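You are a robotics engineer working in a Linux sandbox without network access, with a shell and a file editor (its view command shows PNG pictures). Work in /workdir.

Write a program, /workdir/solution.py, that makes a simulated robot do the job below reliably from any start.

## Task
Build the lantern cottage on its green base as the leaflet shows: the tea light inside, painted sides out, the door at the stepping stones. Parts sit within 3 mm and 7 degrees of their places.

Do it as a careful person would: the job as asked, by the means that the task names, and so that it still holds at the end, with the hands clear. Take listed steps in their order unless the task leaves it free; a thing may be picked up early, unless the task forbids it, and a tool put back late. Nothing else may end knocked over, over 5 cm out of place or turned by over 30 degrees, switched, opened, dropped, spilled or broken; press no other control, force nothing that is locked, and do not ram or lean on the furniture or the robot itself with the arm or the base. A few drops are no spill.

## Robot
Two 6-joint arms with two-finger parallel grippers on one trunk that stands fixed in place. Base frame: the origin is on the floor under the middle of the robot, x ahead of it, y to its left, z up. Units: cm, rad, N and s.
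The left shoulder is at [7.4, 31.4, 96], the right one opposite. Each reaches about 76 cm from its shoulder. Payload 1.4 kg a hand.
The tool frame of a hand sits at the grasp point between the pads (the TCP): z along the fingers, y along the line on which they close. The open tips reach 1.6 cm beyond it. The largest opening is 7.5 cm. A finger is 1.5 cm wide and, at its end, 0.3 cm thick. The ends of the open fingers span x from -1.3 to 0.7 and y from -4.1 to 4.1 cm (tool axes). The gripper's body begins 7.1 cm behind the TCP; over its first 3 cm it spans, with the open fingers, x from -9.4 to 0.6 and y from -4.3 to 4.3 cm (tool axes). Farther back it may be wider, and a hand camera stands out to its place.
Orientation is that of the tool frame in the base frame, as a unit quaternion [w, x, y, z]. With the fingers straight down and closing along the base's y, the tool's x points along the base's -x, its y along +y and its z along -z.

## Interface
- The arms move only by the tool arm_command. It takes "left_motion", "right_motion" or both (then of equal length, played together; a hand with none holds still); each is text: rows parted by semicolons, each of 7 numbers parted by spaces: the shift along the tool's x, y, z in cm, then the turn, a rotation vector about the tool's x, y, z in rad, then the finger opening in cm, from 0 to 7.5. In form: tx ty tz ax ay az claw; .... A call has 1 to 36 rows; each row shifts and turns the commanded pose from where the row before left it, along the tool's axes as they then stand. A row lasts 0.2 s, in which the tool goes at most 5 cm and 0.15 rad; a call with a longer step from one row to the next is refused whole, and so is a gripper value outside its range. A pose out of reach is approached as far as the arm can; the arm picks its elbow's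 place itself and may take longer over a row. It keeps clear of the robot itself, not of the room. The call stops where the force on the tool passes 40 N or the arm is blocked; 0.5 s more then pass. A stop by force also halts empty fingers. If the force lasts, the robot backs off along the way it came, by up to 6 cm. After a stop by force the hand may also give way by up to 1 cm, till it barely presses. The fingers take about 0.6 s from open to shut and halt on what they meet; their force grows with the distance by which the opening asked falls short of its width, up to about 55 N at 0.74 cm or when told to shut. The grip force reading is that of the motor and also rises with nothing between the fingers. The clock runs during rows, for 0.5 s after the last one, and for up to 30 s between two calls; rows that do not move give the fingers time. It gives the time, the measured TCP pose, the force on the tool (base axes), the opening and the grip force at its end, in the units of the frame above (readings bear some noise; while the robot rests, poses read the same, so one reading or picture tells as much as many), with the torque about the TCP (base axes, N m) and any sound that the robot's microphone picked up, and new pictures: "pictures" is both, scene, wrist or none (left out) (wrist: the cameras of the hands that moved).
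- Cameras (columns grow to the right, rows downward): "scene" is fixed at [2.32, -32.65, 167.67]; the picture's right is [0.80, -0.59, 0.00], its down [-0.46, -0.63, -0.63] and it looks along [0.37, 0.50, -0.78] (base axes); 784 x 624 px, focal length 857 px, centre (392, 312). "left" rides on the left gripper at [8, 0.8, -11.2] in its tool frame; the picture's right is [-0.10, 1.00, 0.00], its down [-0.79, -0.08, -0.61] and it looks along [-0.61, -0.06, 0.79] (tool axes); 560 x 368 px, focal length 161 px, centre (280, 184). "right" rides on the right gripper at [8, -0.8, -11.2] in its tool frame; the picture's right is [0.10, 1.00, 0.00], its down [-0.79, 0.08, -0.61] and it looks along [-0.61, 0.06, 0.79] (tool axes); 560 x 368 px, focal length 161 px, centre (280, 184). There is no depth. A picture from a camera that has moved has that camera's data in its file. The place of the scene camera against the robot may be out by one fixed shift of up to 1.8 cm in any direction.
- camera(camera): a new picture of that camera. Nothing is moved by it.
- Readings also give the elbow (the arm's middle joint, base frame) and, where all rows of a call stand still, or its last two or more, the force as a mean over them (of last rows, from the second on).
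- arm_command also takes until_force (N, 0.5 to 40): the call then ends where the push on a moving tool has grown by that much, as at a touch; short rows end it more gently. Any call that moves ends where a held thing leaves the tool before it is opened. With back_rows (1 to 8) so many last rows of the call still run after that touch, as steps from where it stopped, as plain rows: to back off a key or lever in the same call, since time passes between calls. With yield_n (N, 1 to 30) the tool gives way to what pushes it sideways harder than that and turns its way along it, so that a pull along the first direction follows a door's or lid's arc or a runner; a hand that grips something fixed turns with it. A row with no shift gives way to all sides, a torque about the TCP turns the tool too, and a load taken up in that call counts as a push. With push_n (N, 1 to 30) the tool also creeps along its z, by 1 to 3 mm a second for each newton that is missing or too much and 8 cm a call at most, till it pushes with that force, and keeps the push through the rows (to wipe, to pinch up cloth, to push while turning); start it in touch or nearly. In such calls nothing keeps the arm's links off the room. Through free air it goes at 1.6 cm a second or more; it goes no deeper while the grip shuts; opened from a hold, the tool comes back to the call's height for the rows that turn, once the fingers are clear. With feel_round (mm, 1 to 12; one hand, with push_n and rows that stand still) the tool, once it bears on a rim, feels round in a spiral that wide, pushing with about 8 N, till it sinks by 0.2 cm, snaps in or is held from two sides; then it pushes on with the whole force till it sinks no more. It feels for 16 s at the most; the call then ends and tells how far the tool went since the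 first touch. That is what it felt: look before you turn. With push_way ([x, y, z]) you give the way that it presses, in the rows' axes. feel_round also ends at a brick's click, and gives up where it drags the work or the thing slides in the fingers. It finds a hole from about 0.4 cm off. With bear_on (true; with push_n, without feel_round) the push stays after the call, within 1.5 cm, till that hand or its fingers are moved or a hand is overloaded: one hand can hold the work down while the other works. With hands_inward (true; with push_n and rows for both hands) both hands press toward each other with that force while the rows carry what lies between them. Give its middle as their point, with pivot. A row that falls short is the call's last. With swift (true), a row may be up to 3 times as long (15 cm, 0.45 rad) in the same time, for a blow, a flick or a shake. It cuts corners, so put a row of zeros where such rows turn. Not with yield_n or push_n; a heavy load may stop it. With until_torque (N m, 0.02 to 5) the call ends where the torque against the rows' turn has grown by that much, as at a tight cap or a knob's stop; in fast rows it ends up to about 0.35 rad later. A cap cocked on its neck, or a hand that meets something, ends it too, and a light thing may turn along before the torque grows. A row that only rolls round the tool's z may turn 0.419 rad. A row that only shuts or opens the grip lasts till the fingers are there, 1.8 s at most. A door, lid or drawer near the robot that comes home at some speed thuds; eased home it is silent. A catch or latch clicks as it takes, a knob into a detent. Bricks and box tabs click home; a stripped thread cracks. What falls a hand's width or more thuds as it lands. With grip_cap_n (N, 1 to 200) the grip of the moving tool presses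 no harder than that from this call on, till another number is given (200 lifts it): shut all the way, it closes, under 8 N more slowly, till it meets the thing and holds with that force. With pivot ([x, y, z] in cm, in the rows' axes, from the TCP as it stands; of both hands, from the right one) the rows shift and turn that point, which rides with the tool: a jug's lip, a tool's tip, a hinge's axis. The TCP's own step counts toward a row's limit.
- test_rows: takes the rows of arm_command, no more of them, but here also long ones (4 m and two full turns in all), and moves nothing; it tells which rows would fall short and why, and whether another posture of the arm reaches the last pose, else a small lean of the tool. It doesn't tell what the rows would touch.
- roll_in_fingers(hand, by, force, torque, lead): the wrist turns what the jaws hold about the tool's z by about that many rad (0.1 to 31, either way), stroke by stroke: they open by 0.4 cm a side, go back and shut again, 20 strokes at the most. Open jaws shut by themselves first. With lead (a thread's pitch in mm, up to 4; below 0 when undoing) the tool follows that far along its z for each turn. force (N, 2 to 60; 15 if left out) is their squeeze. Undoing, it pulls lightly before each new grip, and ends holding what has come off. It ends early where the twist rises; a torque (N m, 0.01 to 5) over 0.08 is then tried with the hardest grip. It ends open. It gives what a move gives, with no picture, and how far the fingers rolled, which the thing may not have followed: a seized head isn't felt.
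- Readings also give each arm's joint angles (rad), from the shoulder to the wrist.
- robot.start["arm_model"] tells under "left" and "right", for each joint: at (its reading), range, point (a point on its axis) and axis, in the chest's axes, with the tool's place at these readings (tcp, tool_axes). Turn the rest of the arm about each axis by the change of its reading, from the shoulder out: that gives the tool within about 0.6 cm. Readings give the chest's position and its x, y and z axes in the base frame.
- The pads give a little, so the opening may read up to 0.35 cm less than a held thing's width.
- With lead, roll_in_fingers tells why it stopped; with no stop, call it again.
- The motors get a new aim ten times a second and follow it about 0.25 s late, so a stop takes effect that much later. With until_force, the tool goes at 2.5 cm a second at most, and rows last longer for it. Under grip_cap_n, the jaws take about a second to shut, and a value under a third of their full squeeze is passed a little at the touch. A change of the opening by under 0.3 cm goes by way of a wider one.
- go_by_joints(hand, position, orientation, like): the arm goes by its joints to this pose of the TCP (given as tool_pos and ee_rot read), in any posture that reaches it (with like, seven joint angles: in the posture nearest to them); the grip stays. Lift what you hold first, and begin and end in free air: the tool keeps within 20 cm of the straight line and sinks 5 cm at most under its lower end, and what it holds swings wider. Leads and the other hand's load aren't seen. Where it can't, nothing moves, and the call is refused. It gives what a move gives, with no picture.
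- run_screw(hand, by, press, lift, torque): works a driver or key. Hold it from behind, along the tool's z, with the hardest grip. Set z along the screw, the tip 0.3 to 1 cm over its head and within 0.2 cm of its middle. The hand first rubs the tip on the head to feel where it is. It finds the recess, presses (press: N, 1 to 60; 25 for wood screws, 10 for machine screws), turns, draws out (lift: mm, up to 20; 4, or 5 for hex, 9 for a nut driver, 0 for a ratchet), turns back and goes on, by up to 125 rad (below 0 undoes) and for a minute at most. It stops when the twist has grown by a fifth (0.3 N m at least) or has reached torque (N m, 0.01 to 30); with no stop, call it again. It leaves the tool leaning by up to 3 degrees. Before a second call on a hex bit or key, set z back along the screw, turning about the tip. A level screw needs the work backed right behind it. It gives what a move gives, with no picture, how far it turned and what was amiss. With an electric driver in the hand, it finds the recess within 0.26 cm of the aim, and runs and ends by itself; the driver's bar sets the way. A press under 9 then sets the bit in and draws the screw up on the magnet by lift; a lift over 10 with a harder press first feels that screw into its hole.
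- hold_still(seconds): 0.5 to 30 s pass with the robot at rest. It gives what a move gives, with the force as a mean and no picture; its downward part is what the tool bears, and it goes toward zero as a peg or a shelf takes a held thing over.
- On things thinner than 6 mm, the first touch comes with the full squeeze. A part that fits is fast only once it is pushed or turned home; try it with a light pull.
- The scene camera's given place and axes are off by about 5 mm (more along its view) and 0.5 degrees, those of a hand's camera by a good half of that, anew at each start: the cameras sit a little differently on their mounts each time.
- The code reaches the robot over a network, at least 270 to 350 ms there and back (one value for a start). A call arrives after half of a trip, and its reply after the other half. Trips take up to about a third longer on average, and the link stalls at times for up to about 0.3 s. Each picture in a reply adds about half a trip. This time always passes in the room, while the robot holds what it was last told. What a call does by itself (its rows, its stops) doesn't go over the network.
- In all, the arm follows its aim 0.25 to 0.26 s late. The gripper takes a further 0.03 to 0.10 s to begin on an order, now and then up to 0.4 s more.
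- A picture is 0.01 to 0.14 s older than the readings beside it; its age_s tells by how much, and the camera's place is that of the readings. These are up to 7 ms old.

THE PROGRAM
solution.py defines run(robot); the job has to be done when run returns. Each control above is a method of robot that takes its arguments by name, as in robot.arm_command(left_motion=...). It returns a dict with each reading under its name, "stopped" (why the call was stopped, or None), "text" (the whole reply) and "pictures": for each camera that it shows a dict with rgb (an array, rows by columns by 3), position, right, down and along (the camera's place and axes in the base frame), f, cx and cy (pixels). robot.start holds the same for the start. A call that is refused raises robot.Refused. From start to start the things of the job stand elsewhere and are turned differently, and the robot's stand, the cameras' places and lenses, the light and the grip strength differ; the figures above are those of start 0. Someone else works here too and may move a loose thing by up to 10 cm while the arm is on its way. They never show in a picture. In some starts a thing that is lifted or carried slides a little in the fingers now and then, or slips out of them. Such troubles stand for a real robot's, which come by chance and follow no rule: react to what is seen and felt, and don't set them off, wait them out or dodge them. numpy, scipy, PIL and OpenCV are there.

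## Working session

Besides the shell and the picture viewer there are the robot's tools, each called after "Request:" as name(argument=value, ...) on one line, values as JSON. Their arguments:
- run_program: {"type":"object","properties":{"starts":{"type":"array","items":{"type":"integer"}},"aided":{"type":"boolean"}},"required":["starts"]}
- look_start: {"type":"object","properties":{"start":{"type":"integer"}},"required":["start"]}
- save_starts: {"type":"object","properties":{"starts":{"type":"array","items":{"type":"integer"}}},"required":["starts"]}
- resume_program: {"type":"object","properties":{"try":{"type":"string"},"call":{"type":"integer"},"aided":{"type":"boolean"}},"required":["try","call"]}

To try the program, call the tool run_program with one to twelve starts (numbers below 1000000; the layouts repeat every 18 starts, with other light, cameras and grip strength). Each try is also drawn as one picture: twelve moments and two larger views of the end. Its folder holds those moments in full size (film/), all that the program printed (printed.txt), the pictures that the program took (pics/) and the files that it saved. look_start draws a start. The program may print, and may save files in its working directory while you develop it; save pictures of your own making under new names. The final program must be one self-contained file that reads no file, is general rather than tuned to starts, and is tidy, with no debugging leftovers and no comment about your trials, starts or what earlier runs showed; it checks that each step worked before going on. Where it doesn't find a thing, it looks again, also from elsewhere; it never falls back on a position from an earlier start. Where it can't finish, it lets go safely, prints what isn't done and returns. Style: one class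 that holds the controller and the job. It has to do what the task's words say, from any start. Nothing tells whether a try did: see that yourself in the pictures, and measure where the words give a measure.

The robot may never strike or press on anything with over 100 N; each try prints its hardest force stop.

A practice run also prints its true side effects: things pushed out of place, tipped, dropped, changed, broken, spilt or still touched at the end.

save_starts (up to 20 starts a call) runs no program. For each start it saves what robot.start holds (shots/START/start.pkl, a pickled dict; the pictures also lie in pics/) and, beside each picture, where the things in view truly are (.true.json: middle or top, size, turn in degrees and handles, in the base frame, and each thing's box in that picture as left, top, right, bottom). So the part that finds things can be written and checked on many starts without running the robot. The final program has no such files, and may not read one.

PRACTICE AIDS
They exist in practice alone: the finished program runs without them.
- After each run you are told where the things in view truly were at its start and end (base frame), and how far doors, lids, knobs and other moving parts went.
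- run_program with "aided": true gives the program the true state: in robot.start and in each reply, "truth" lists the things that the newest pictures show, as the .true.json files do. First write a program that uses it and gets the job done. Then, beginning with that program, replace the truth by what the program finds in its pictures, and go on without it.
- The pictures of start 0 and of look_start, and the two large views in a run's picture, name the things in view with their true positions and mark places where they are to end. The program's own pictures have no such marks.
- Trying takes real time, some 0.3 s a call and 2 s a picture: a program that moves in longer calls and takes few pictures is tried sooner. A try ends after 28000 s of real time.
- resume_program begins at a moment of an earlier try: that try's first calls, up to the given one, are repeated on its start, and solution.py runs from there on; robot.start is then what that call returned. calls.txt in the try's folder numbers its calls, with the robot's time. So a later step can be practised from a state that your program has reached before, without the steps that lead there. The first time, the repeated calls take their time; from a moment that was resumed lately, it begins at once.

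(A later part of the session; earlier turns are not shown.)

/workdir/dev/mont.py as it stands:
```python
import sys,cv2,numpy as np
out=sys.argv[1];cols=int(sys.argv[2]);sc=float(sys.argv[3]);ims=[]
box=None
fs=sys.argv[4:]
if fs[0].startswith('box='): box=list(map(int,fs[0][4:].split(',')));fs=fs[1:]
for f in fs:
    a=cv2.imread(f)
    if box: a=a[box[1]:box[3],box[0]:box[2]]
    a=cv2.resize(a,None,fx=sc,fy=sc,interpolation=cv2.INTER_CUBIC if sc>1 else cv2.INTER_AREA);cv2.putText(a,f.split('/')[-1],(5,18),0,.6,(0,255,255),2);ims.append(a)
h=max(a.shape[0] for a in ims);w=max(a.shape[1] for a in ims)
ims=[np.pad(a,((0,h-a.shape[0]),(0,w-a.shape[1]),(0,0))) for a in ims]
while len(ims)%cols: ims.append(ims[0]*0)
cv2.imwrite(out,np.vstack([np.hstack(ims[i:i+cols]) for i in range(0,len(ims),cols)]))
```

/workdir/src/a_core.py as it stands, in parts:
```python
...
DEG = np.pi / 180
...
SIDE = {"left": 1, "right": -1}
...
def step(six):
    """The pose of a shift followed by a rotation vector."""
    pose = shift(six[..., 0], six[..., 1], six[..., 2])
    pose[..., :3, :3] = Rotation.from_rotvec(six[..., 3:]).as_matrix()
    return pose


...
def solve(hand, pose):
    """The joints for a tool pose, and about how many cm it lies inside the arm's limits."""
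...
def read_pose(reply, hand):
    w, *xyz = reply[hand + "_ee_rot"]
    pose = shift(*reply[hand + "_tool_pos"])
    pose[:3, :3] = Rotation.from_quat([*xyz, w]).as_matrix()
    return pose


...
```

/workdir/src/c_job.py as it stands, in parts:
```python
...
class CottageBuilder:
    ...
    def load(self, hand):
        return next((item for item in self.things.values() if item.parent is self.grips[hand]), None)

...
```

```bash
cd /workdir; grep -v "out of reach" runs/010_start12/printed.txt | uniq | cut -c1-250 | grep -v "^ plan second wall left 268" | head -150
```

```text
   find base () {} merit 71 at [45.57 14.43 73.78] moved [45.57 14.43 -0.22 0.75 -1.89 178.72]
   find base () {} merit 106 at [45.69 13.87 73.93] moved [0.12 -0.56 0.15 -0.07 -0.36 0.53]
   find base () {} merit 65 at [45.34 13.41 73.53] moved [-0.35 -0.46 -0.40 -0.15 2.88 -2.96]
   find base () {} merit 142 at [45.15 14.05 74.2 ] moved [-0.19 0.64 0.68 0.14 -0.43 0.25]
   find leaflet () {} merit 188 at [73.01 17.01 73.9 ] moved [73.01 17.01 -0.10 0.03 0.09 -93.19]
   find window gable's stand () {} merit 209 at [ 50.69 -12.1   74.02] moved [50.69 -12.10 0.02 -0.05 -0.09 -83.31]
   find door gable's stand () {} merit 262 at [52.75 34.02 73.93] moved [52.75 34.02 -0.07 -0.27 -0.01 -70.33]
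   find roof () {} merit 131 at [44.92 52.84 73.92] moved [44.92 52.84 -0.08 0.50 0.01 -105.47]
   find tea light () {} merit 23 at [39.32 -8.68 74.09] moved [39.32 -8.68 0.09 0.79 -0.22 -179.51]
   find chimney () {} merit 17 at [35.12  1.27 73.98] moved [35.12 1.27 -0.02 0.04 -0.18 59.52]
  look 4 c10 t25 surp [0.08 0.06 0.47 -1.14 -2.30 1.20] base 1302 0.91, leaflet 451 0.78, window gable's stand 444 0.84, window gable 237 0.84, first wall 266 0.80, door gable's stand 419 0.86, door gable 344 0.92, second wall 308 0.87, roof 467 0.89
 plan tea light left 3.1 way 3 give [0. 0. 0.] grasp [0.  0.  2.7] [-0.49  0.41 -0.77] 0.1s
PICK tea light left c10
   find tea light (13,) {} merit 10 at [39.51 -8.81 73.95] moved [0.21 -0.13 -0.05 -0.05 -0.31 -60.29]
  look 5 c13 t56 surp [-0.00 0.27 -0.26 0.54 -0.02 0.02] leaflet 117 0.57  1.3s
  look 6 c15 t60 surp [0.09 -0.00 0.00 -0.13 0.19 -0.56] leaflet 119 0.48, window gable 12 0.64  0.2s
   find leaflet (13,) {} none
  look 7 c17 t62 surp [-0.03 -0.02 -0.04 0.11 -0.06 0.08] window gable 14 0.58 LOST leaflet 1.0s
   find leaflet (13,) {} none
   find leaflet () {'fallen': True} merit 4 at [79.28 16.46 73.53] moved [5.24 -0.54 -0.14 -0.32 1.00 -0.46]
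  look 8 c20 t67 surp [-0.12 -0.03 -0.04 -0.10 -0.33 0.06] grip [0.39 0.01 -0.33 0.04 0.98 -0.04] leaflet 123 0.38, tea light 66 0.86  1.6s
   width 3.43
 plan tea light left 2.5 way 3 give [0. 0. 0.] grasp [-0.39  0.33  2.71] [-0.5   0.42 -0.75] 0.0s
PLACE tea light left way 3 c20
   find leaflet (13,) {} merit 18 at [74.53 16.83 73.34] moved [-4.38 0.32 -0.33 1.73 0.88 7.13]
  look 9 c22 t75 surp [-0.28 -0.21 -0.21 0.03 -0.50 -0.20] grip [0.39 -0.00 -0.33 0.09 1.02 -0.08] rel [0.01 -0.37 3.91 0.32 5.67 -0.49] leaflet 190 0.40, tea light 66 0.85  1.2s
  look 10 c24 t78 surp [0.06 0.02 0.02 -0.04 0.21 -0.12] grip [0.42 -0.00 -0.37 0.09 1.13 -0.08] rel [-0.20 -0.04 2.07 -0.40 5.78 0.00] leaflet 181 0.59, tea light 67 0.85  0.3s
  look 11 c26 t80 surp [-0.00 0.02 -0.01 -0.06 0.06 0.06] grip [0.43 0.00 -0.41 0.07 1.20 -0.07] rel [-0.18 0.20 1.68 0.19 5.51 0.15] leaflet 178 0.62, tea light 63 0.81  0.3s
  look 12 c28 t82 surp [0.01 0.03 -0.01 0.00 0.04 0.06] grip [0.43 -0.00 -0.41 0.08 1.40 -0.08] rel [-0.44 -0.10 1.28 -0.40 5.89 0.18] leaflet 176 0.61, tea light 62 0.77  0.3s
  look 13 c30 t84 surp [0.03 0.06 -0.01 -0.02 0.05 0.07] grip [0.45 0.00 -0.45 0.11 1.01 -0.10] rel [-0.42 0.03 1.31 0.23 6.21 0.16] leaflet 182 0.63, tea light 64 0.80  0.3s
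  look 14 c32 t89 surp [-0.02 -0.08 0.10 0.24 -0.10 -0.22] grip [0.43 -0.01 -0.43 0.08 1.19 -0.08] rel [-0.27 0.00 0.85 0.38 2.99 -1.15] leaflet 191 0.62, tea light 60 0.77  0.4s
   gap 0.95 0.27 lag [-0.08 -0.24 -1.20 -2.39 0.47 0.66] F [-1.4, -2.2, 5.8]
   TRUTH [([45.5, 13.9, 77.8], 101.0, 4, [75.7, 79.8])]
RESULT tea light held 
   TRUTH [([45.4, 14.2, 80.5], 102.0, 3, [78.5, 82.5])]
 plan tea light left 2.8 way 1 give [0. 0. 0.] grasp [-0.46  0.38  2.66] [-0.51  0.42 -0.75] 0.0s
PLACE tea light left way 1 c33
   find chimney (13,) {} none
  look 15 c35 t97 surp [-0.08 -0.17 0.16 -0.15 0.03 -0.14] grip [0.44 -0.00 -0.39 0.10 0.94 -0.10] rel [-0.08 -0.11 3.78 -0.26 5.53 -0.43] tea light 68 0.72 LOST chimney 1.6s
   find chimney (13,) {} none
   find chimney () {'fallen': True} none
  look 16 c37 t100 surp [0.01 -0.01 -0.00 -0.07 -0.04 -0.07] grip [0.44 0.00 -0.41 0.10 0.92 -0.09] rel [-0.33 0.09 2.24 0.22 5.94 -0.19] first wall 91 0.63, tea light 69 0.70 LOST chimney 3.0s
   find chimney (13,) {} none
   find chimney () {'fallen': True} none
  look 17 c39 t105 surp [0.03 0.06 0.01 0.03 0.03 0.06] grip [0.43 0.00 -0.39 0.07 1.25 -0.07] rel [-0.44 -0.10 1.30 -0.48 5.93 0.20] tea light 69 0.70 LOST chimney 2.8s
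   find chimney (13,) {} none
   find chimney () {'fallen': True} none
  look 18 c41 t110 surp [0.03 0.05 -0.00 -0.01 -0.05 0.04] grip [0.42 0.00 -0.36 0.08 1.49 -0.07] rel [-0.44 -0.09 1.26 -0.29 5.98 0.27] first wall 94 0.64, tea light 69 0.70 LOST chimney 3.5s
   find chimney (13,) {} none
   find chimney () {'fallen': True} none
  look 19 c43 t115 surp [-0.06 -0.06 0.01 -0.02 -0.08 -0.12] grip [0.42 0.00 -0.36 0.05 1.47 -0.05] rel [-0.18 0.02 1.15 0.24 5.76 -0.16] first wall 93 0.62, tea light 69 0.72 LOST chimney 2.8s
   find chimney (13,) {} none
   find chimney () {'fallen': True} none
  look 20 c45 t119 surp [0.01 0.05 -0.00 0.00 -0.03 0.05] grip [0.43 0.00 -0.37 0.07 1.54 -0.07] rel [-0.25 -0.08 1.17 0.02 5.93 0.06] first wall 94 0.60, tea light 69 0.71 LOST chimney 2.7s
   find chimney (13,) {} none
   find chimney () {'fallen': True} none
  look 21 c47 t126 surp [-0.06 -0.12 0.04 0.06 -0.08 -0.09] grip [0.41 0.01 -0.38 0.04 1.59 -0.04] rel [0.16 -0.06 0.17 -0.29 0.59 -0.00] first wall 92 0.62, tea light 43 0.67 LOST chimney 2.9s
   gap 0.20 0.17 lag [0.08 -0.18 -0.37 -0.36 0.23 -0.05] F [-3.1, 1.2, 4.3]
   TRUTH [([45.4, 13.5, 77.1], 43.0, 1, [75.2, 79.0])]
   find chimney (13,) {} merit 32 at [35.1   0.77 73.66] moved [-0.14 -0.53 -0.34 -1.84 0.62 88.29]
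  look 22 c51 t135 surp [0.00 0.07 0.05 -0.01 -0.02 0.27]   1.5s
RESULT tea light seated [0.10 0.05 0.12 0.34 -0.01 -0.09]
   TRUTH [([45.4, 13.5, 77.0], 42.0, 0, [75.2, 78.9])]
 plan window gable left 2.4 way 0 give [0. 0. 0.] grasp [0.  0.  7.2] [ 0.87  0.   -0.5 ] 0.1s
PICK window gable left c51
   find leaflet (13,) {} merit 18 at [86.32  6.55 73.67] moved [12.34 -11.04 -0.00 -0.29 0.50 0.42]
  look 23 c53 t142 surp [-0.00 0.12 0.19 0.28 -0.13 0.38] window gable 83 0.59  1.0s
   find leaflet (13,) {} merit 3 at [81.42 12.54 73.67] moved [-4.80 6.12 -0.00 0.40 -0.18 1.62]
  look 24 c55 t146 surp [0.01 0.01 -0.08 -0.11 0.16 0.02] window gable 106 0.59  0.9s
  look 25 c57 t149 surp [-0.00 0.00 -0.03 0.03 0.01 -0.02] window gable 131 0.65  0.2s
  look 26 c59 t150 surp [0.00 -0.01 0.01 -0.02 0.04 -0.01] window gable 103 0.60  0.2s
  look 27 c62 t155 surp [0.07 -0.04 -0.08 0.12 -0.16 0.03] grip [-0.00 -0.02 -0.14 -0.21 -0.39 0.13] window gable 89 0.65  0.2s
   width 1.15
 plan window gable left 0.0 way 0 give [0. 0. 0.] grasp [0.12 0.02 7.13] [ 0.86 -0.   -0.51] 0.0s
PLACE window gable left way 0 c62
   find leaflet (13,) {} merit 71 at [72.73 17.06 73.95] moved [-8.68 4.50 0.28 -0.11 1.56 -0.94]
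  look 28 c64 t161 surp [0.06 0.00 -0.05 0.36 0.15 0.31] grip [-0.02 -0.03 -0.12 -0.47 -0.84 0.33] rel [0.09 -1.18 3.35 5.68 -2.36 -0.16] leaflet 209 0.60, window gable 96 0.75  1.3s
  look 29 c66 t165 surp [-0.08 -0.14 0.04 -0.03 -0.06 0.01] grip [-0.01 -0.02 -0.15 -0.21 -0.62 0.06] rel [-0.30 -0.62 1.82 4.22 -2.68 -0.39] leaflet 206 0.62, window gable 87 0.74  0.4s
  look 30 c68 t167 surp [-0.01 0.02 -0.01 -0.03 0.02 0.03] grip [-0.01 -0.01 -0.15 -0.06 -0.48 -0.07] rel [0.33 0.13 1.58 3.56 -2.89 -0.09] leaflet 208 0.62, window gable 86 0.72  0.4s
  look 31 c70 t173 surp [-0.01 0.01 0.05 0.12 -0.01 0.08] grip [-0.05 -0.02 -0.17 -0.11 0.18 -0.09] rel [0.03 -0.03 0.18 0.82 -0.75 0.20] leaflet 194 0.59, window gable 66 0.75  0.5s
   gap 0.25 0.04 lag [0.39 -0.08 -0.15 -1.09 0.30 0.19] F [-4.3, 1.2, 3.1]
   TRUTH [([45.2, 9.1, 80.6], -2.0, 2, [75.2, 86.0])]
  look 32 c74 t180 surp [0.03 0.04 0.01 0.06 0.04 0.08] leaflet 191 0.65  0.3s
RESULT window gable seated [0.08 0.11 0.04 0.69 0.25 0.46]
   TRUTH [([45.4, 9.2, 80.5], -2.0, 0, [75.2, 85.8])]
 plan first wall left 0.9 way 6 give [0. 0. 0.] grasp [0.  0.  4.9] [ 0.64  0.   -0.77] 0.3s
 plan second wall left 0.3 way 0 give [0. 0. 0.] grasp [0.  0.  4.9] [ 0.  0. -1.] 0.3s
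PICK second wall left c74
  look 33 c76 t189 surp [-0.01 -0.45 -0.11 0.00 -0.45 0.36]   0.3s
  look 34 c78 t191 surp [-0.01 0.07 -0.01 -0.19 -0.23 0.12]   0.2s
  look 35 c80 t194 surp [-0.01 -0.00 -0.03 -0.08 -0.10 0.01]   0.3s
  look 36 c83 t198 surp [-0.01 -0.01 -0.06 -0.06 -0.17 -0.01] grip [0.00 0.01 -0.24 0.04 0.52 0.06] leaflet 40 0.55, second wall 42 0.81  0.3s
   width 1.13
 plan second wall left 0.2 way 0 give [0. 0. 0.] grasp [ 0.   -0.01  4.66] [ 0.01  0.   -1.  ] 0.0s
PLACE second wall left way 0 c83
   find leaflet (13,) {} merit 29 at [73.   17.15 73.67] moved [-1.34 0.37 -0.00 0.09 0.11 0.19]
  look 37 c86 t208 surp [0.08 0.11 0.34 0.18 -0.37 0.27] grip [0.04 -0.01 -0.36 -0.13 0.78 -0.07] rel [2.25 0.35 4.48 3.85 1.62 0.25] second wall 41 0.84  1.2s
  look 38 c88 t212 surp [-0.02 0.01 0.01 0.01 0.04 -0.01] grip [0.06 -0.01 -0.39 -0.15 1.32 -0.03] rel [1.02 0.36 2.19 3.54 2.16 -0.15] second wall 32 0.80  0.3s
  look 39 c90 t214 surp [0.02 -0.01 -0.04 0.09 -0.02 -0.01] grip [0.32 -0.01 -0.48 -0.11 -0.74 0.03] rel [0.54 0.25 1.31 4.25 -0.14 -0.40] second wall 28 0.81  0.2s
  look 40 c92 t216 surp [-0.07 -0.13 -0.01 -0.07 0.14 -0.04] grip [0.28 0.01 -0.59 -0.01 2.31 0.04] rel [-0.24 0.31 1.27 4.18 5.00 -0.17] second wall 25 0.74  0.3s
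  look 41 c94 t219 surp [0.05 0.04 -0.03 -0.07 0.01 0.06] grip [0.44 0.01 -0.63 -0.06 1.20 0.13] rel [0.49 0.34 1.21 4.24 1.64 0.10] second wall 28 0.79  0.3s
  look 42 c96 t224 surp [-0.05 0.09 0.08 0.05 0.00 -0.03] grip [0.26 0.00 -0.62 -0.00 1.91 0.01] rel [0.44 -0.00 0.43 0.26 0.22 0.27] second wall 23 0.81  0.4s
   gap 0.44 0.44 lag [0.13 -0.33 -0.45 -0.27 -0.44 0.06] F [-0.1, 1.0, 2.5]
   TRUTH [([49.3, 14.2, 78.3], 89.0, 2, [75.2, 81.5]), ([46.7, -12.2, 77.7], -83.0, 0, [74.7, 80.8])]
  look 43 c100 t230 surp [-0.06 -0.04 -0.02 -0.09 0.02 -0.02]   0.3s
RESULT second wall seated [-0.01 0.01 0.11 -0.25 0.15 0.44]
   TRUTH [([49.3, 14.3, 78.2], 89.0, 0, [75.2, 81.3]), ([46.7, -12.2, 77.7], -83.0, 0, [74.7, 80.8])]
 plan first wall left 0.9 way 6 give [0. 0. 0.] grasp [0.  0.  4.9] [ 0.64  0.   -0.77] 0.2s
PICK first wall left c100
  look 44 c103 t242 surp [-0.09 -0.01 -0.02 0.12 -0.35 0.03] first wall 84 0.65  0.2s
  look 45 c105 t244 surp [0.01 0.01 -0.00 -0.01 -0.12 0.01] first wall 58 0.59  0.1s
  look 46 c107 t246 surp [0.04 0.04 -0.03 0.05 -0.15 0.04] first wall 55 0.54  0.2s
  look 47 c109 t248 surp [0.00 0.00 -0.01 0.02 0.05 0.00] first wall 59 0.55  0.1s
  look 48 c112 t252 surp [0.04 -0.01 -0.11 0.10 -0.01 -0.00] grip [-0.18 0.02 -0.29 -0.07 -0.14 0.27] first wall 67 0.72  0.3s
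   width 1.13
 plan first wall left 0.2 way 6 give [0. 0. 0.] grasp [ 0.04 -0.02  4.56] [ 0.64 -0.   -0.77] 0.0s
PLACE first wall left way 6 c112
   find leaflet (13,) {} none
  look 49 c114 t262 surp [-0.01 0.06 0.24 -0.15 -0.05 0.15] grip [-0.18 0.01 -0.28 0.06 -0.17 0.05] rel [-2.36 -0.08 4.20 3.78 -1.37 0.45] window gable 63 0.61, first wall 66 0.76, second wall 160 0.65 LOST leaflet 1.4s
   find leaflet (13,) {} merit 16 at [77.37 12.19 73.7 ] moved [4.22 -5.19 0.03 -0.00 -0.20 -54.79]
  look 50 c116 t266 surp [0.03 0.01 0.02 -0.03 0.01 0.04] grip [-0.18 0.01 -0.29 0.01 -0.28 0.12] rel [-1.25 0.31 2.23 4.11 -1.81 0.24] leaflet 117 0.50, first wall 61 0.70  1.2s
   find leaflet (13,) {} merit 23 at [77.14 12.08 73.67] moved [-0.20 -0.11 0.00 -0.01 0.01 0.79]
  look 51 c118 t269 surp [-0.01 -0.01 -0.00 0.03 0.02 0.03] grip [-0.18 0.01 -0.28 0.03 -0.24 0.05] rel [-0.47 0.20 1.46 3.93 -1.96 0.12] leaflet 112 0.53, window gable 64 0.62, first wall 61 0.59  1.7s
  look 52 c120 t276 surp [0.04 0.02 0.02 0.07 -0.02 0.24] grip [-0.20 -0.00 -0.24 0.01 -0.15 -0.01] rel [0.12 0.05 0.10 -0.10 0.06 0.54] window gable 64 0.61, first wall 51 0.51  0.5s
   gap 0.10 0.13 lag [-0.06 -0.37 -0.68 -0.21 -0.05 -0.53] F [-1.1, 2.8, 5.5]
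   TRUTH [([49.3, 14.3, 78.2], 89.0, 0, [75.2, 81.3]), ([41.7, 13.6, 78.3], -92.0, 0, [75.2, 81.3])]
   find leaflet (13,) {} none
  look 53 c124 t282 surp [-0.04 -0.14 -0.02 -0.00 -0.04 -0.12]  LOST leaflet 1.3s
RESULT first wall seated [0.02 0.07 0.11 0.05 -0.02 0.44]
   TRUTH [([49.3, 14.3, 78.2], 89.0, 0, [75.2, 81.3]), ([41.7, 13.6, 78.2], -92.0, 0, [75.2, 81.3])]
 plan second wall left 0.6 way 0 give [0. 0. 0.] grasp [0.  0.  4.9] [ 0.  0. -1.] 0.3s
PICK second wall left c124
   find leaflet (13,) {} merit 24 at [73.13 17.49 73.63] moved [-3.87 5.51 -0.04 -0.02 0.25 53.89]
  look 54 c127 t296 surp [-0.02 0.07 0.06 -0.13 0.01 0.04]   1.5s
  look 55 c129 t300 surp [-0.01 -0.01 0.01 -0.10 0.00 -0.04]   0.3s
  look 56 c131 t302 surp [0.03 0.04 -0.03 0.09 -0.02 -0.04] tea light 31 0.65  0.4s
  look 57 c134 t306 surp [-0.02 -0.06 -0.02 -0.11 -0.01 0.01] grip [0.10 0.02 -0.28 0.05 0.55 0.09] second wall 37 0.78  0.2s
   width 1.13
 plan second wall left 0.2 way 0 give [0. 0. 0.] grasp [ 0.1  -0.01  4.62] [ 0.01  0.   -1.  ] 0.0s
PLACE second wall left way 0 c134
  look 58 c136 t311 surp [0.03 0.06 0.04 0.09 -0.20 0.03] grip [0.07 0.01 -0.25 0.24 0.18 0.03] rel [2.30 0.42 4.16 3.54 1.30 0.08] second wall 47 0.88  0.3s
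  look 59 c138 t313 surp [0.04 0.04 0.01 0.01 -0.07 0.05] grip [0.06 0.00 -0.24 0.09 0.16 -0.01] rel [1.28 0.31 2.04 3.89 1.41 -0.03] second wall 40 0.84  0.4s
  look 60 c140 t316 surp [0.03 0.04 -0.02 -0.04 0.08 0.05] grip [0.26 0.00 -0.26 -0.06 -3.01 0.07] rel [0.69 0.26 1.51 4.12 -1.20 -0.31] second wall 26 0.72  0.4s
  look 61 c142 t318 surp [-0.07 -0.17 0.03 -0.02 0.07 -0.06] grip [0.15 0.00 -0.26 0.00 -0.58 0.05] rel [-0.10 0.38 1.14 4.36 4.79 -0.03] second wall 23 0.79  0.2s
  look 62 c144 t320 surp [0.06 0.09 0.01 -0.03 -0.07 0.06] grip [0.30 0.01 -0.26 -0.08 -1.34 0.15] rel [0.59 0.21 1.16 4.11 1.77 -0.04] second wall 29 0.76  0.4s
  look 63 c146 t326 surp [-0.02 0.06 -0.01 0.07 0.19 0.06] grip [0.11 -0.01 -0.26 -0.02 -0.57 -0.03] rel [0.63 -0.00 0.06 0.35 0.01 0.39] second wall 23 0.78  0.4s
   gap 0.06 0.63 lag [0.16 -0.74 -0.21 -0.52 -0.39 -0.06] F [0.9, 0.9, 2.5]
   TRUTH [([49.3, 14.1, 78.3], 88.0, 0, [75.2, 81.3]), ([41.7, 13.6, 78.2], -92.0, 0, [75.2, 81.3])]
RESULT second wall held 
   TRUTH [([49.0, 14.2, 80.9], 88.0, 1, [77.8, 83.9]), ([41.7, 13.6, 78.2], -92.0, 0, [75.2, 81.3])]
```

```bash
cd /workdir; grep -E "^(PICK|PLACE|RESULT)|gap|look.*rel|^the" runs/010_start2/printed.txt | sed -E 's/surp \[[^]]*\] grip \[[^]]*\]//; s/(rel \[[^]]*\]).*/\1/' | head -90
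```

```text
PICK tea light left c10
PLACE tea light left way 8 c20
  look 9 c22 t69  rel [-0.46 -0.11 4.65 -0.32 5.68 -0.39]
  look 10 c24 t72  rel [-0.35 -0.25 2.49 -0.39 5.27 -0.29]
  look 11 c26 t74  rel [-0.20 0.20 1.30 0.01 6.31 0.16]
  look 12 c28 t76  rel [-0.15 0.07 1.24 0.04 6.40 0.17]
  look 13 c30 t78  rel [-0.09 -0.05 1.32 -0.06 6.18 0.28]
  look 14 c32 t80  rel [-0.23 -0.01 1.26 0.05 5.93 0.18]
  look 15 c34 t84  rel [0.17 0.01 0.17 0.09 0.07 -0.06]
   gap 0.18 0.17 lag [-0.25 -0.14 -0.66 0.19 0.15 -0.12] F [0.1, 0.4, 2.2]
RESULT tea light seated [0.07 -0.07 0.04 -1.42 0.72 -0.05]
PICK window gable left c38
the window gable is not where it was
PICK window gable left c43
the window gable is not where it was
PICK window gable left c49
the window gable is not where it was
PICK window gable left c55
the window gable is not where it was
PICK window gable left c61
the window gable is not where it was
PICK window gable left c67
the window gable is not where it was
PICK window gable left c73
the window gable is not where it was
PICK window gable left c79
the window gable is not where it was
PICK window gable left c85
the window gable is not where it was
PICK window gable left c91
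the window gable is not where it was
PICK window gable left c97
the window gable is not where it was
PICK window gable left c103
the window gable is not where it was
PICK window gable left c109
the window gable is not where it was
PICK window gable left c115
the window gable is not where it was
PICK window gable left c121
the window gable is not where it was
PICK window gable left c127
the window gable is not where it was
PICK window gable left c133
the window gable is not where it was
PICK window gable left c139
the window gable is not where it was
PICK window gable left c145
the window gable is not where it was
PICK window gable left c151
the window gable is not where it was
PICK window gable left c157
the window gable is not where it was
PICK window gable left c163
the window gable is not where it was
PICK window gable left c169
the window gable is not where it was
PICK window gable left c175
the window gable is not where it was
PICK window gable left c181
the window gable is not where it was
PICK window gable left c187
the window gable is not where it was
PICK window gable left c193
the window gable is not where it was
PICK window gable left c199
the window gable is not where it was
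PICK window gable left c205
the window gable is not where it was
PICK window gable left c211
the window gable is not where it was
PICK window gable left c217
the window gable is not where it was
PICK window gable left c223
the window gable is not where it was
PICK window gable left c229
the window gable is not where it was
PICK window gable left c235
the window gable is not where it was
PICK window gable left c241
the window gable is not where it was
PICK window gable left c247
the window gable is not where it was
PICK window gable left c253
the window gable is not where it was
PICK window gable left c259
the window gable is not where it was
PICK window gable left c265
the window gable is not where it was
PICK window gable left c271
```

```bash
cd /workdir; grep -v "out of reach" runs/010_start7/printed.txt | cut -c1-250 | sed -n '11,60p' | grep -v "^ plan tea light right 117"; grep -v "out of reach" runs/010_start12/printed.txt | grep -E "^(PICK|PLACE|RESULT)|gap|^the" | tail -32
```

```text
  look 4 c10 t22 surp [0.23 0.22 0.35 -0.34 -1.90 -0.36] base 1431 0.88, leaflet 468 0.78, window gable's stand 443 0.86, window gable 240 0.84, first wall 266 0.84, door gable's stand 429 0.85, door gable 330 0.90, second wall 186 0.89, roof 486 0.8
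 plan tea light left 3.1 way 5 give [0. 0. 0.] grasp [0.  0.  2.7] [ 0.11  0.63 -0.77] 0.2s
PICK tea light left c10
   find base (13,) {} merit 85 at [40.13  1.7  74.04] moved [-7.92 -0.36 0.04 0.04 0.28 2.00]
   find tea light (13,) {} merit 17 at [34.59 -9.92 74.09] moved [-0.02 0.07 0.09 0.32 0.55 -120.49]
  look 5 c13 t57 surp [-0.36 -0.48 -0.32 0.24 -0.06 -0.04]   2.4s
  look 6 c15 t62 surp [-0.13 -0.06 0.04 0.01 -0.14 -0.12]   0.3s
  look 7 c17 t64 surp [-0.01 0.01 -0.00 0.01 0.05 0.05] chimney 53 0.63  0.4s
  look 8 c20 t69 surp [-0.09 0.03 -0.01 -0.03 -0.01 -0.01] grip [0.22 0.01 -0.26 0.03 0.66 -0.02] tea light 61 0.91  0.3s
   width 3.5
 plan tea light left 2.9 way 5 give [0. 0. 0.] grasp [0.07 0.33 2.65] [ 0.11  0.64 -0.76] 0.0s
PLACE tea light left way 5 c20
  look 9 c22 t74 surp [0.18 0.08 0.32 0.49 -0.48 0.19] grip [0.24 -0.02 -0.25 0.05 0.65 -0.06] rel [-0.43 -0.13 4.27 -0.39 6.88 0.11] leaflet 166 0.65, tea light 56 0.81  0.4s
  look 10 c24 t77 surp [-0.00 0.03 0.03 0.04 0.01 0.05] grip [0.27 -0.00 -0.31 -0.00 0.64 -0.00] rel [-0.37 -0.08 2.35 -0.12 6.23 0.02] tea light 59 0.79  0.4s
  look 11 c26 t79 surp [-0.05 -0.02 0.01 0.03 -0.12 -0.06] grip [0.27 0.00 -0.32 0.01 0.56 -0.01] rel [-0.26 0.16 1.47 0.56 5.91 -0.07] tea light 59 0.68, chimney 24 0.64  0.4s
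  look 12 c28 t81 surp [-0.04 0.01 -0.03 0.01 -0.11 0.10] grip [0.28 -0.00 -0.34 0.02 0.51 -0.01] rel [-0.34 -0.16 1.32 -0.08 6.12 0.05] window gable 43 0.63, tea light 59 0.62  0.4s
  look 13 c30 t83 surp [-0.01 0.01 0.02 -0.05 -0.13 -0.01] grip [0.29 -0.00 -0.34 -0.00 0.46 0.01] rel [-0.31 -0.04 1.39 0.12 6.13 0.02] window gable 44 0.59, tea light 61 0.66  0.3s
  look 14 c32 t88 surp [-0.01 0.03 0.04 0.08 -0.19 0.01] grip [0.29 0.00 -0.35 0.03 0.50 -0.03] rel [-0.22 0.46 0.89 1.24 1.09 0.29] window gable 37 0.61, tea light 60 0.75  0.3s
   gap 0.94 0.51 lag [-0.35 0.05 -1.39 -0.51 1.57 -0.13] F [-3.0, 2.9, 6.8]
   TRUTH [([40.7, 1.6, 77.8], -93.0, 2, [75.9, 79.7])]
RESULT tea light held 
   TRUTH [([40.5, 1.8, 80.9], -93.0, 1, [79.0, 82.8])]
 plan tea light left 3.0 way 3 give [0. 0. 0.] grasp [0.08 0.44 2.63] [ 0.11  0.64 -0.76] 0.0s
PLACE tea light left way 3 c33
   find leaflet (13,) {} merit 14 at [71.36 -6.4  73.67] moved [-2.24 -0.59 -0.00 -0.30 1.76 1.31]
  look 15 c35 t96 surp [0.05 -0.29 -0.25 0.39 -0.06 -0.00] grip [0.31 0.01 -0.35 -0.00 0.59 0.00] rel [-0.32 0.37 4.02 -0.47 6.61 0.31] leaflet 103 0.49, first wall 63 0.54, tea light 60 0.79  1.1s
  look 16 c37 t99 surp [0.00 0.05 -0.03 -0.08 0.15 0.30] grip [0.33 0.01 -0.37 0.00 0.58 -0.01] rel [-0.28 -0.03 2.30 0.02 6.13 -0.01] leaflet 105 0.51, first wall 57 0.48, tea light 63 0.72  0.3s
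  look 17 c39 t101 surp [-0.04 0.05 0.01 -0.02 -0.02 0.19] grip [0.31 0.01 -0.35 -0.00 0.59 -0.00] rel [-0.35 0.03 1.51 0.01 6.13 0.01] leaflet 107 0.48, first wall 56 0.50, tea light 61 0.61  0.3s
  look 18 c41 t106 surp [0.01 0.04 -0.05 -0.06 -0.01 0.24] grip [0.29 0.01 -0.32 0.03 0.71 -0.03] rel [-0.49 0.48 0.93 1.38 0.94 -0.17] leaflet 104 0.47, first wall 52 0.56, tea light 61 0.68  0.3s
   gap 0.98 0.69 lag [-0.39 0.39 -1.68 1.32 1.42 -0.16] F [-3.8, 2.2, 5.9]
   TRUTH [([40.6, 1.1, 77.8], -153.0, 2, [75.9, 79.8])]
RESULT tea light held 
   TRUTH [([40.4, 1.3, 80.9], -153.0, 2, [79.0, 82.8])]
 plan tea light left 2.9 way 2 give [0. 0. 0.] grasp [0.08 0.42 2.64] [ 0.11  0.64 -0.76] 0.0s
PLACE tea light left way 2 c42
  look 19 c44 t112 surp [-0.07 -0.04 -0.18 0.12 -0.35 -0.09] grip [0.29 0.01 -0.27 -0.09 0.52 0.08] rel [-0.18 0.19 4.09 -0.60 6.91 0.54] first wall 60 0.65, tea light 60 0.66  0.3s
  look 20 c46 t115 surp [0.01 -0.02 -0.02 0.00 -0.08 0.13] grip [0.29 0.01 -0.28 -0.07 0.43 0.07] rel [-0.21 0.06 2.42 -0.46 6.45 -0.09] first wall 59 0.61, tea light 63 0.65  0.3s
  look 21 c48 t117 surp [0.00 0.00 -0.05 0.01 0.06 0.00] grip [0.27 0.01 -0.28 -0.00 0.62 0.01] rel [-0.17 -0.07 1.29 0.02 5.67 -0.17] first wall 60 0.58, tea light 62 0.66  0.3s
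  look 22 c50 t119 surp [0.02 0.01 -0.00 -0.01 -0.01 0.05] grip [0.27 0.01 -0.29 -0.00 0.66 0.01] rel [-0.24 -0.08 1.19 -0.04 5.69 -0.13] first wall 60 0.57, tea light 63 0.67  0.3s
  look 23 c52 t124 surp [0.01 0.02 -0.08 -0.14 0.00 0.10] grip [0.27 0.01 -0.30 0.01 0.95 -0.01] rel [-0.39 -0.00 0.92 0.12 0.91 0.55] first wall 49 0.52, tea light 58 0.64  0.3s
   gap 0.95 0.39 lag [-0.13 0.07 -1.50 0.28 0.64 -0.24] F [-3.3, 2.5, 5.2]
   TRUTH [([40.4, 1.5, 77.8], 178.0, 1, [76.0, 79.7])]
RESULT tea light held 
   TRUTH [([40.2, 1.5, 80.8], 178.0, 1, [78.9, 82.7])]
 plan tea light left 2.8 way 7 give [0. 0. 0.] grasp [0.08 0.39 2.65] [ 0.11  0.65 -0.76] 0.0s
PLACE tea light left way 7 c53
   find leaflet (13,) {} merit 53 at [71.08 -5.06 74.08] moved [-0.74 2.18 0.41 -0.44 0.41 -4.63]
  look 24 c56 t137 surp [-0.16 0.09 0.02 -0.04 0.10 -0.00] grip [0.30 0.01 -0.29 0.05 0.93 -0.04] rel [-0.70 -0.05 4.48 -0.29 5.90 0.77] first wall 238 0.50, tea light 61 0.92  1.5s
  look 25 c58 t140 surp [-0.05 -0.05 0.02 -0.04 -0.10 -0.23] grip [0.31 0.02 -0.33 0.03 0.69 -0.01] rel [-0.18 -0.02 2.56 0.29 5.38 0.27] leaflet 109 0.64, tea light 57 0.87  0.5s
  look 26 c60 t143 surp [-0.06 0.05 -0.02 0.01 0.07 0.08] grip [0.31 0.01 -0.33 0.08 0.67 -0.07] rel [-0.38 -0.11 1.30 0.04 5.99 -0.51] leaflet 111 0.60, tea light 63 0.87  0.5s
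   gap 0.88 0.33 lag [-0.10 -0.37 -1.31 0.04 0.92 0.05] F [-2.7, 0.4, 1.9]
RESULT door gable held 
PLACE door gable left way 0 c207
   gap 0.91 0.32 lag [0.18 -0.55 -1.22 -0.39 -0.28 0.24] F [1.1, 0.3, 3.7]
RESULT door gable held 
PLACE door gable left way 3 c216
   gap 0.88 0.36 lag [-0.08 -0.44 -1.27 -0.25 1.45 -0.03] F [-2.7, 0.8, 4.7]
RESULT door gable held 
PLACE door gable left way 0 c225
   gap 0.92 0.43 lag [0.37 -0.64 -1.10 -0.15 -0.63 -0.01] F [5.3, 0.1, 5.8]
RESULT door gable held 
PLACE door gable left way 4 c236
   gap 0.94 0.36 lag [0.08 -0.52 -1.02 -1.01 0.82 0.05] F [-3.2, 2.0, 5.1]
RESULT door gable held 
PLACE door gable left way 1 c247
   gap 0.99 0.28 lag [0.31 -0.64 -1.04 -0.42 -0.73 0.14] F [2.5, -0.4, 6.2]
RESULT door gable held 
PLACE door gable left way 3 c256
   gap 0.92 0.69 lag [-0.04 -0.51 -1.04 -0.24 0.82 -0.27] F [-4.6, 1.0, 2.7]
RESULT door gable held 
PLACE door gable left way 0 c269
   gap 0.18 0.06 lag [0.23 -0.41 -0.17 -0.27 -0.42 -0.10] F [2.1, -0.9, 2.2]
RESULT door gable seated [-0.08 -0.01 0.06 -0.34 0.43 0.77]
PICK roof left c287
PLACE roof left way 0 c296
   gap 0.15 0.04 lag [0.24 -0.52 -0.22 -1.04 0.06 -0.03] F [1.4, -0.7, 3.4]
RESULT roof seated [-0.04 -0.09 0.08 -0.34 0.20 0.21]
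PICK chimney left c308
the chimney is not where it was
PICK chimney left c310
the chimney is not where it was
PICK chimney left c312
```

```bash
cd /workdir; cat > tmp/lag2.py <<'E'
import pickle,glob,sys
sys.path.insert(0,'/workdir/src')
from a_core import *
from scipy.optimize import least_squares
np.set_printoptions(precision=2,suppress=True,linewidth=200)
def series(run,h):
    d=pickle.load(open(run+'/log.pkl','rb')); C=read_pose(d[0][2],h); out=[]
    for i,(n,kw,r) in enumerate(d[1:]):
        if n!='arm_command' or h+'_motion' not in kw: continue
        P=[]
        for row in kw[h+'_motion'].split(';'):
            C=C@step(np.array(row.split(),float)[:6]); P.append(C)
        R=read_pose(r,h)
        out.append((solve(h,np.array(P))[0],solve(h,R)[0],C,R,i+1,r))
    return out
if __name__=='__main__':
  import pickle as pk
  D={}
  for run in sys.argv[1:]:
    for h in SIDE:
        S=series(run,h)
        if len(S)<30: continue
        D[run,h]=[(a,b,c,d,e,{k:v for k,v in r.items() if k not in('pictures','truth')}) for a,b,c,d,e,r in S]
        lag=np.array([(s[0][-1]-s[1]) for s in S])/DEG
        mv=np.array([s[1] for s in S]); mv=np.diff(mv,axis=0,prepend=mv[:1])/DEG
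        print(run,h,len(S))
        for j in range(6):
            print('  j',j,*['%s n%d %.2f sd %.2f'%(nm,m.sum(),np.median(lag[m,j]),1.48*np.median(np.abs(lag[m,j]-np.median(lag[m,j])))) for nm,m in (('+',mv[:,j]>.4),('-',mv[:,j]<-.4),('0',np.abs(mv[:,j])<.1))],sep=' | ')
  pk.dump(D,open('/workdir/tmp/lag.pkl','wb'))
E
python tmp/lag2.py runs/010_start12 runs/010_start2 runs/010_start7
```

```text
runs/010_start12 left 178
  j | 0 | + n34 -0.01 sd 0.24 | - n61 -0.27 sd 0.17 | 0 n44 -0.10 sd 0.10
  j | 1 | + n80 0.46 sd 0.33 | - n51 -0.11 sd 0.79 | 0 n26 0.26 sd 0.15
  j | 2 | + n70 -0.39 sd 0.54 | - n67 -0.90 sd 0.54 | 0 n16 -0.21 sd 0.34
  j | 3 | + n59 0.41 sd 0.44 | - n85 0.13 sd 0.45 | 0 n11 0.22 sd 0.23
  j | 4 | + n36 -0.11 sd 0.38 | - n42 -0.45 sd 0.28 | 0 n55 -0.16 sd 0.25
  j | 5 | + n59 0.40 sd 0.27 | - n35 0.19 sd 0.31 | 0 n44 0.11 sd 0.20
runs/010_start2 left 115
  j | 0 | + n49 0.34 sd 0.23 | - n50 -0.12 sd 0.14 | 0 n9 0.01 sd 0.13
  j | 1 | + n56 0.23 sd 0.16 | - n50 -0.44 sd 0.29 | 0 n3 0.05 sd 0.35
  j | 2 | + n51 0.54 sd 0.38 | - n56 0.23 sd 0.39 | 0 n6 0.28 sd 0.25
  j | 3 | + n51 -0.26 sd 0.28 | - n56 -0.35 sd 0.47 | 0 n5 -0.44 sd 0.57
  j | 4 | + n49 0.17 sd 0.16 | - n50 -0.32 sd 0.22 | 0 n4 -0.21 sd 0.15
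  j | 5 | + n50 -0.04 sd 0.25 | - n46 -0.53 sd 0.22 | 0 n8 -0.10 sd 0.06
runs/010_start2 right 84
  j | 0 | + n42 0.21 sd 0.11 | - n41 -0.22 sd 0.17 | 0 n1 0.11 sd 0.00
  j | 1 | + n41 0.08 sd 0.29 | - n41 -0.46 sd 0.18 | 0 n1 -0.16 sd 0.00
  j | 2 | + n41 0.44 sd 0.20 | - n42 0.06 sd 0.44 | 0 n1 -0.13 sd 0.00
  j | 3 | + n41 0.21 sd 0.23 | - n42 -0.30 sd 0.21 | 0 n1 0.40 sd 0.00
  j | 4 | + n41 0.14 sd 0.14 | - n42 -0.24 sd 0.11 | 0 n1 -0.02 sd 0.00
  j | 5 | + n41 0.22 sd 0.23 | - n42 -0.20 sd 0.16 | 0 n1 -0.32 sd 0.00
runs/010_start7 left 52
  j | 0 | + n14 0.16 sd 0.07 | - n7 -0.14 sd 0.10 | 0 n14 0.07 sd 0.18
  j | 1 | + n26 0.68 sd 0.28 | - n17 -0.11 sd 0.31 | 0 n5 0.29 sd 0.17
  j | 2 | + n21 -0.07 sd 0.27 | - n18 -0.34 sd 0.34 | 0 n3 -0.32 sd 0.53
  j | 3 | + n16 0.09 sd 0.25 | - n27 0.00 sd 0.50 | 0 n7 0.10 sd 0.30
  j | 4 | + n7 0.25 sd 0.02 | - n17 -0.29 sd 0.25 | 0 n15 0.04 sd 0.16
  j | 5 | + n10 0.30 sd 0.43 | - n16 -0.05 sd 0.20 | 0 n13 0.12 sd 0.11
```

```bash
cd /workdir; cat > tmp/lag3.py <<'E'
import pickle,sys
sys.path.insert(0,'/workdir/src')
from a_core import *
np.set_printoptions(precision=2,suppress=True,linewidth=220,formatter={'float':lambda x:'%5.2f'%x})
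D=pickle.load(open('/workdir/tmp/lag.pkl','rb'))
S=D[sys.argv[1],sys.argv[2]]; a,b=int(sys.argv[3]),int(sys.argv[4])
for p,s in zip(S,S[1:]):
    if a<=s[4]<=b: print(s[4],'n%2d'%len(s[0]),'cmd',(s[0][-1]-p[0][-1])/DEG,'act',(s[1]-p[1])/DEG,'lag',(s[0][-1]-s[1])/DEG,'xyz',s[2][:3,3]-s[3][:3,3])
E
python tmp/lag3.py runs/010_start2 left 286 308;python tmp/lag3.py runs/010_start12 left 20 50
```

```text
286 n 6 cmd [-0.03 -3.96 -2.47  6.14  0.07  0.28] act [-0.07 -2.61 -2.30  6.74  0.20  0.05] lag [ 0.13 -1.06 -0.26 -0.37 -0.34 -0.14] xyz [ 0.40 -0.12  1.35]
288 n25 cmd [-19.65 -28.64 56.45 -41.80 87.40 66.85] act [-19.91 -29.79 55.54 -39.95 86.97 67.01] lag [ 0.39  0.08  0.65 -2.23  0.08 -0.31] xyz [ 0.33  0.18  0.16]
290 n 3 cmd [ 1.18  1.07  3.24 -4.16 -1.36  0.64] act [ 1.21  0.92  3.60 -4.58 -1.15  0.52] lag [ 0.36  0.23  0.29 -1.81 -0.12 -0.19] xyz [ 0.34  0.05  0.14]
292 n 3 cmd [ 1.24  0.76  1.96 -4.40 -0.55 -0.87] act [ 1.25  0.80  2.04 -4.49 -0.51 -0.61] lag [ 0.35  0.19  0.21 -1.71 -0.17 -0.45] xyz [ 0.34  0.04  0.20]
294 n 1 cmd [ 0.14  0.13 -0.14 -0.08 -0.01 -0.40] act [ 0.27  0.16  0.05 -0.00 -0.28 -0.15] lag [ 0.22  0.15  0.02 -1.79  0.11 -0.70] xyz [ 0.40 -0.05  0.38]
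296 n21 cmd [ 2.19  1.59  0.10  0.52 -5.02  3.42] act [ 2.01  0.88  0.13 -1.16 -3.79  2.46] lag [ 0.40  0.87 -0.01 -0.11 -1.12  0.26] xyz [-0.04  0.05 -0.71]
298 n 6 cmd [-0.36 -7.16 -1.65  8.02  1.14 -0.30] act [-0.11 -5.47 -1.98  9.85 -0.22  0.37] lag [ 0.15 -0.82  0.33 -1.94  0.23 -0.41] xyz [ 0.44 -0.10  0.99]
299 n 9 cmd [ 3.29 -3.45  7.20 -7.17 -4.73 -0.20] act [ 3.39 -4.66  7.49 -7.56 -4.64 -0.69] lag [ 0.05  0.40  0.03 -1.54  0.15  0.08] xyz [ 0.29 -0.12  0.17]
301 n 3 cmd [-1.35  4.95 -0.59 -3.86  1.53  0.74] act [-1.20  5.15 -0.56 -3.26  1.17  0.83] lag [-0.10  0.19 -0.01 -2.15  0.51 -0.01] xyz [ 0.42 -0.26  0.54]
303 n 4 cmd [-1.54  2.33 -0.98 -3.23  1.67  0.67] act [-1.43  2.11 -0.95 -3.37  1.64  0.47] lag [-0.21  0.41 -0.05 -2.02  0.54  0.19] xyz [ 0.30 -0.30  0.37]
305 n22 cmd [-0.47  3.33 -3.83  5.75  0.62 -0.29] act [-0.62  2.49 -4.13  4.07  1.63  0.02] lag [-0.06  1.25  0.25 -0.34 -0.47 -0.12] xyz [-0.32  0.06 -1.04]
307 n 6 cmd [ 0.12 -7.54 -1.94  8.13  0.39 -0.07] act [ 0.05 -5.76 -1.53  9.17 -0.43  0.11] lag [ 0.01 -0.54 -0.16 -1.38  0.35 -0.29] xyz [ 0.44 -0.23  0.92]
308 n20 cmd [55.22 -27.91 -18.33 101.97 -33.48 -25.55] act [54.78 -28.27 -18.84 101.05 -32.85 -25.27] lag [ 0.44 -0.18  0.35 -0.47 -0.27 -0.57] xyz [ 0.01  0.13 -0.11]
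21 n22 cmd [16.99  1.03 -6.90 42.28 37.70 69.65] act [16.81  0.21 -7.24 42.52 37.34 69.36] lag [ 0.14  0.12 -0.26  0.36  0.28  0.27] xyz [ 0.08  0.15  0.06]
23 n 3 cmd [ 0.59  2.68  0.01 -2.58 -0.28 -0.45] act [ 0.53  2.85 -0.28 -2.10  0.01 -0.04] lag [ 0.20 -0.06  0.04 -0.12 -0.01 -0.13] xyz [ 0.08  0.12  0.03]
25 n 2 cmd [-0.04  0.58  0.76 -1.58  0.41 -0.01] act [ 0.14  0.40  0.39 -1.43  0.21  0.02] lag [ 0.03  0.12  0.41 -0.28  0.19 -0.16] xyz [-0.12  0.17 -0.20]
27 n 1 cmd [-0.14  0.20  0.37 -0.15  0.29 -0.01] act [-0.08  0.39  0.49 -0.13  0.31  0.06] lag [-0.03 -0.08  0.29 -0.30  0.17 -0.23] xyz [-0.03  0.05 -0.02]
29 n 1 cmd [-0.21  0.11 -0.06 -0.30  0.29  0.00] act [-0.10 -0.03  0.03 -0.47  0.17 -0.22] lag [-0.14  0.06  0.19 -0.13  0.30 -0.01] xyz [-0.07  0.02 -0.06]
31 n16 cmd [ 1.78 -1.03  4.76 -8.01 -5.61 -1.86] act [ 1.12 -1.81  3.94 -5.64 -3.01 -2.39] lag [ 0.52  0.83  1.02 -2.50 -2.31  0.52] xyz [-0.07 -0.23 -1.22]
33 n 6 cmd [-0.52 -4.98 -3.00  8.43  2.31 -0.81] act [-0.02 -3.47 -1.62  5.51 -0.00 -0.09] lag [ 0.01 -0.68 -0.36  0.43  0.01 -0.20] xyz [ 0.17 -0.10  0.62]
34 n16 cmd [ 5.80 -14.70 31.49 -53.39 -29.70 -67.80] act [ 5.77 -14.73 31.13 -52.86 -29.86 -67.97] lag [ 0.04 -0.65  0.00 -0.10  0.16 -0.03] xyz [ 0.20 -0.01  0.50]
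36 n 3 cmd [ 0.18  4.00  0.69 -4.38  0.28  0.17] act [ 0.25  3.20  0.56 -4.26  0.23  0.05] lag [-0.03  0.14  0.14 -0.21  0.22  0.09] xyz [-0.04  0.06 -0.12]
38 n 2 cmd [-0.10  1.36  0.33 -1.54  0.34  0.11] act [-0.10  1.58  0.38 -1.60  0.73  0.12] lag [-0.03 -0.07  0.09 -0.15 -0.18  0.08] xyz [-0.02 -0.08  0.03]
40 n 1 cmd [-0.13 -0.11  0.50 -0.79 -0.21  0.09] act [-0.27  0.01  0.45 -1.02 -0.04  0.05] lag [ 0.11 -0.19  0.13  0.08 -0.35  0.12] xyz [-0.06  0.00  0.03]
42 n 1 cmd [-0.14 -0.10  0.37 -0.52 -0.19 -0.00] act [ 0.16  0.00  0.43 -0.64 -0.77 -0.00] lag [-0.19 -0.29  0.08  0.20  0.23  0.12] xyz [-0.07 -0.06  0.13]
44 n 1 cmd [-0.07  0.11 -0.17  0.07  0.39 -0.09] act [-0.08 -0.01 -0.01  0.08  0.22 -0.12] lag [-0.18 -0.17 -0.08  0.19  0.40  0.15] xyz [ 0.02 -0.05  0.14]
46 n15 cmd [ 2.01  2.94 -3.41  4.28 -4.92  1.78] act [ 1.73  1.87 -3.04  4.86 -4.16  1.80] lag [ 0.09  0.90 -0.46 -0.39 -0.36  0.14] xyz [ 0.15 -0.12 -0.36]
48 n 1 cmd [-0.01 -0.69  0.41  0.17  0.36 -0.24] act [ 0.10 -0.05  0.12 -0.26 -0.13 -0.08] lag [-0.02  0.26 -0.17  0.05  0.13 -0.02] xyz [ 0.02  0.01 -0.12]
49 n 1 cmd [ 0.00  0.00  0.00  0.00  0.00  0.00] act [ 0.01  0.01 -0.02  0.01 -0.00 -0.01] lag [-0.03  0.25 -0.14  0.04  0.14 -0.02] xyz [ 0.01  0.01 -0.12]
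50 n11 cmd [-1.54 -17.98  4.14 13.81  0.81  0.97] act [-1.31 -17.09  3.79 13.59  0.78  0.93] lag [-0.25 -0.64  0.21  0.26  0.16  0.02] xyz [-0.15 -0.07  0.26]
```

```bash
cd /workdir; grep -n -A7 "PICK window gable left c43" runs/010_start2/printed.txt | cut -c1-220; grep -A12 "PICK chimney left c308" runs/010_start12/printed.txt | cut -c1-220; grep -B16 -m1 "right 117" runs/010_start7/printed.txt | cut -c1-250; python dev/mont.py tmp/a.png 2 0.7 runs/010_start2/look017.jpg runs/010_start12/look023.jpg runs/010_start12/look041.jpg runs/010_start12/look013.jpg
```

```text
43:PICK window gable left c43
44-   find leaflet (13,) {} none
45-   find window gable (20, True) {} none
46-  look 19 c46 t122 surp [0.10 0.02 -0.09 -0.05 0.46 -0.26] window gable's stand 290 0.64, chimney 32 0.65 LOST leaflet window gable 3.0s
47-the window gable is not where it was
48-   find leaflet (13,) {} merit 53 at [75.05  7.72 73.81] moved [-0.12 -0.06 0.14 -0.10 -0.02 -0.28]
49-  look 20 c49 t136 surp [-0.01 0.01 -0.01 -0.03 0.02 -0.06]   1.2s
50- plan window gable left 2.5 way 0 give [5. 0. 0.] grasp [0.  0.  7.2] [ 0.87  0.   -0.5 ] 0.1s
PICK chimney left c308
   find leaflet (13,) {} merit 8 at [69.43 24.73 73.49] moved [-3.67 7.82 -0.18 1.29 0.90 29.13]
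   find chimney (13,) {} merit 26 at [28.79  2.16 73.84] moved [-6.35 0.81 -0.16 0.16 -1.17 -11.14]
  look 136 c310 t621 surp [0.05 0.14 -0.30 0.33 -0.55 0.42] leaflet 36 0.49, first wall 66 0.62  2.0s
the chimney is not where it was
 plan chimney left 0.5 way 2 give [0. 0. 0.] grasp [0.  0.  2.4] [ 0.    0.34 -0.94] 0.3s
PICK chimney left c310
   find chimney (13,) {} merit 9 at [28.7   2.11 73.89] moved [0.02 -0.07 -0.11 0.06 0.36 -88.36]
  look 137 c312 t629 surp [0.09 -0.02 -0.07 0.49 -0.60 0.17]   0.8s
the chimney is not where it was
 plan chimney left 0.5 way 8 give [0. 0. 0.] grasp [0.  0.  2.4] [-0.   -0.34 -0.94] 0.3s
PICK chimney left c312
   find leaflet (13,) {} merit 7 at [76.89 -2.16 73.12] moved [6.90 -26.81 -0.55 1.37 2.59 -32.12]
 plan window gable right 0.5 way 0 give [0. 0. 0.] grasp [0.  0.  7.2] [-0.64  0.   -0.77] 0.3s
PICK window gable right c97
  look 43 c100 t225 surp [-0.11 0.06 -0.11 -0.64 -0.99 0.32]   0.3s
  look 44 c102 t229 surp [0.00 0.06 -0.01 -0.05 0.19 -0.05]   0.3s
  look 45 c104 t231 surp [0.03 -0.00 -0.00 -0.00 0.06 0.01]   0.3s
  look 46 c107 t235 surp [0.02 0.01 -0.15 -0.07 0.36 0.11] grip [-0.02 -0.04 0.13 -0.31 0.04 -0.16] window gable 85 0.81  0.3s
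   width 1.14
 plan tea light right 3.6 way 8 give [0. 0. 0.] grasp [0.  0.  2.7] [-0.38  0.66 -0.64] 0.3s
PICK tea light right c107
   find leaflet (13,) {} merit 30 at [72.12 11.12 73.88] moved [-0.03 18.74 0.21 -8.47 -3.90 -27.83]
  look 47 c109 t244 surp [-0.33 0.09 0.08 -0.42 -0.06 0.11] grip [0.39 0.03 -3.27 0.05 -20.20 0.05] leaflet 146 0.20, window gable 115 0.23  1.4s
   find leaflet (13,) {} merit 31 at [77.22  2.36 73.68] moved [4.70 -8.93 0.01 0.43 0.63 29.46]
  look 48 c111 t248 surp [0.10 -0.06 0.03 -0.11 0.03 -0.30] grip [0.49 0.02 -4.05 0.12 -21.24 -0.05] window gable 91 0.24  1.6s
  look 49 c113 t252 surp [-0.00 0.01 -0.02 -0.03 0.04 0.04] grip [0.27 -0.03 -4.28 -0.04 -22.60 -0.30] window gable 81 0.31, tea light 14 0.65  0.4s
  look 50 c116 t256 surp [-0.03 0.06 -0.02 -0.05 0.02 0.23] grip [0.21 0.01 -2.25 0.04 7.11 0.11] window gable 118 0.20, tea light 22 0.09  0.5s
   width 3.53
 plan tea light right 117.8 way 8 give [0. 0. 0.] grasp [-1.    1.74  1.66] [-0.42  0.73 -0.54] 1.4s
```

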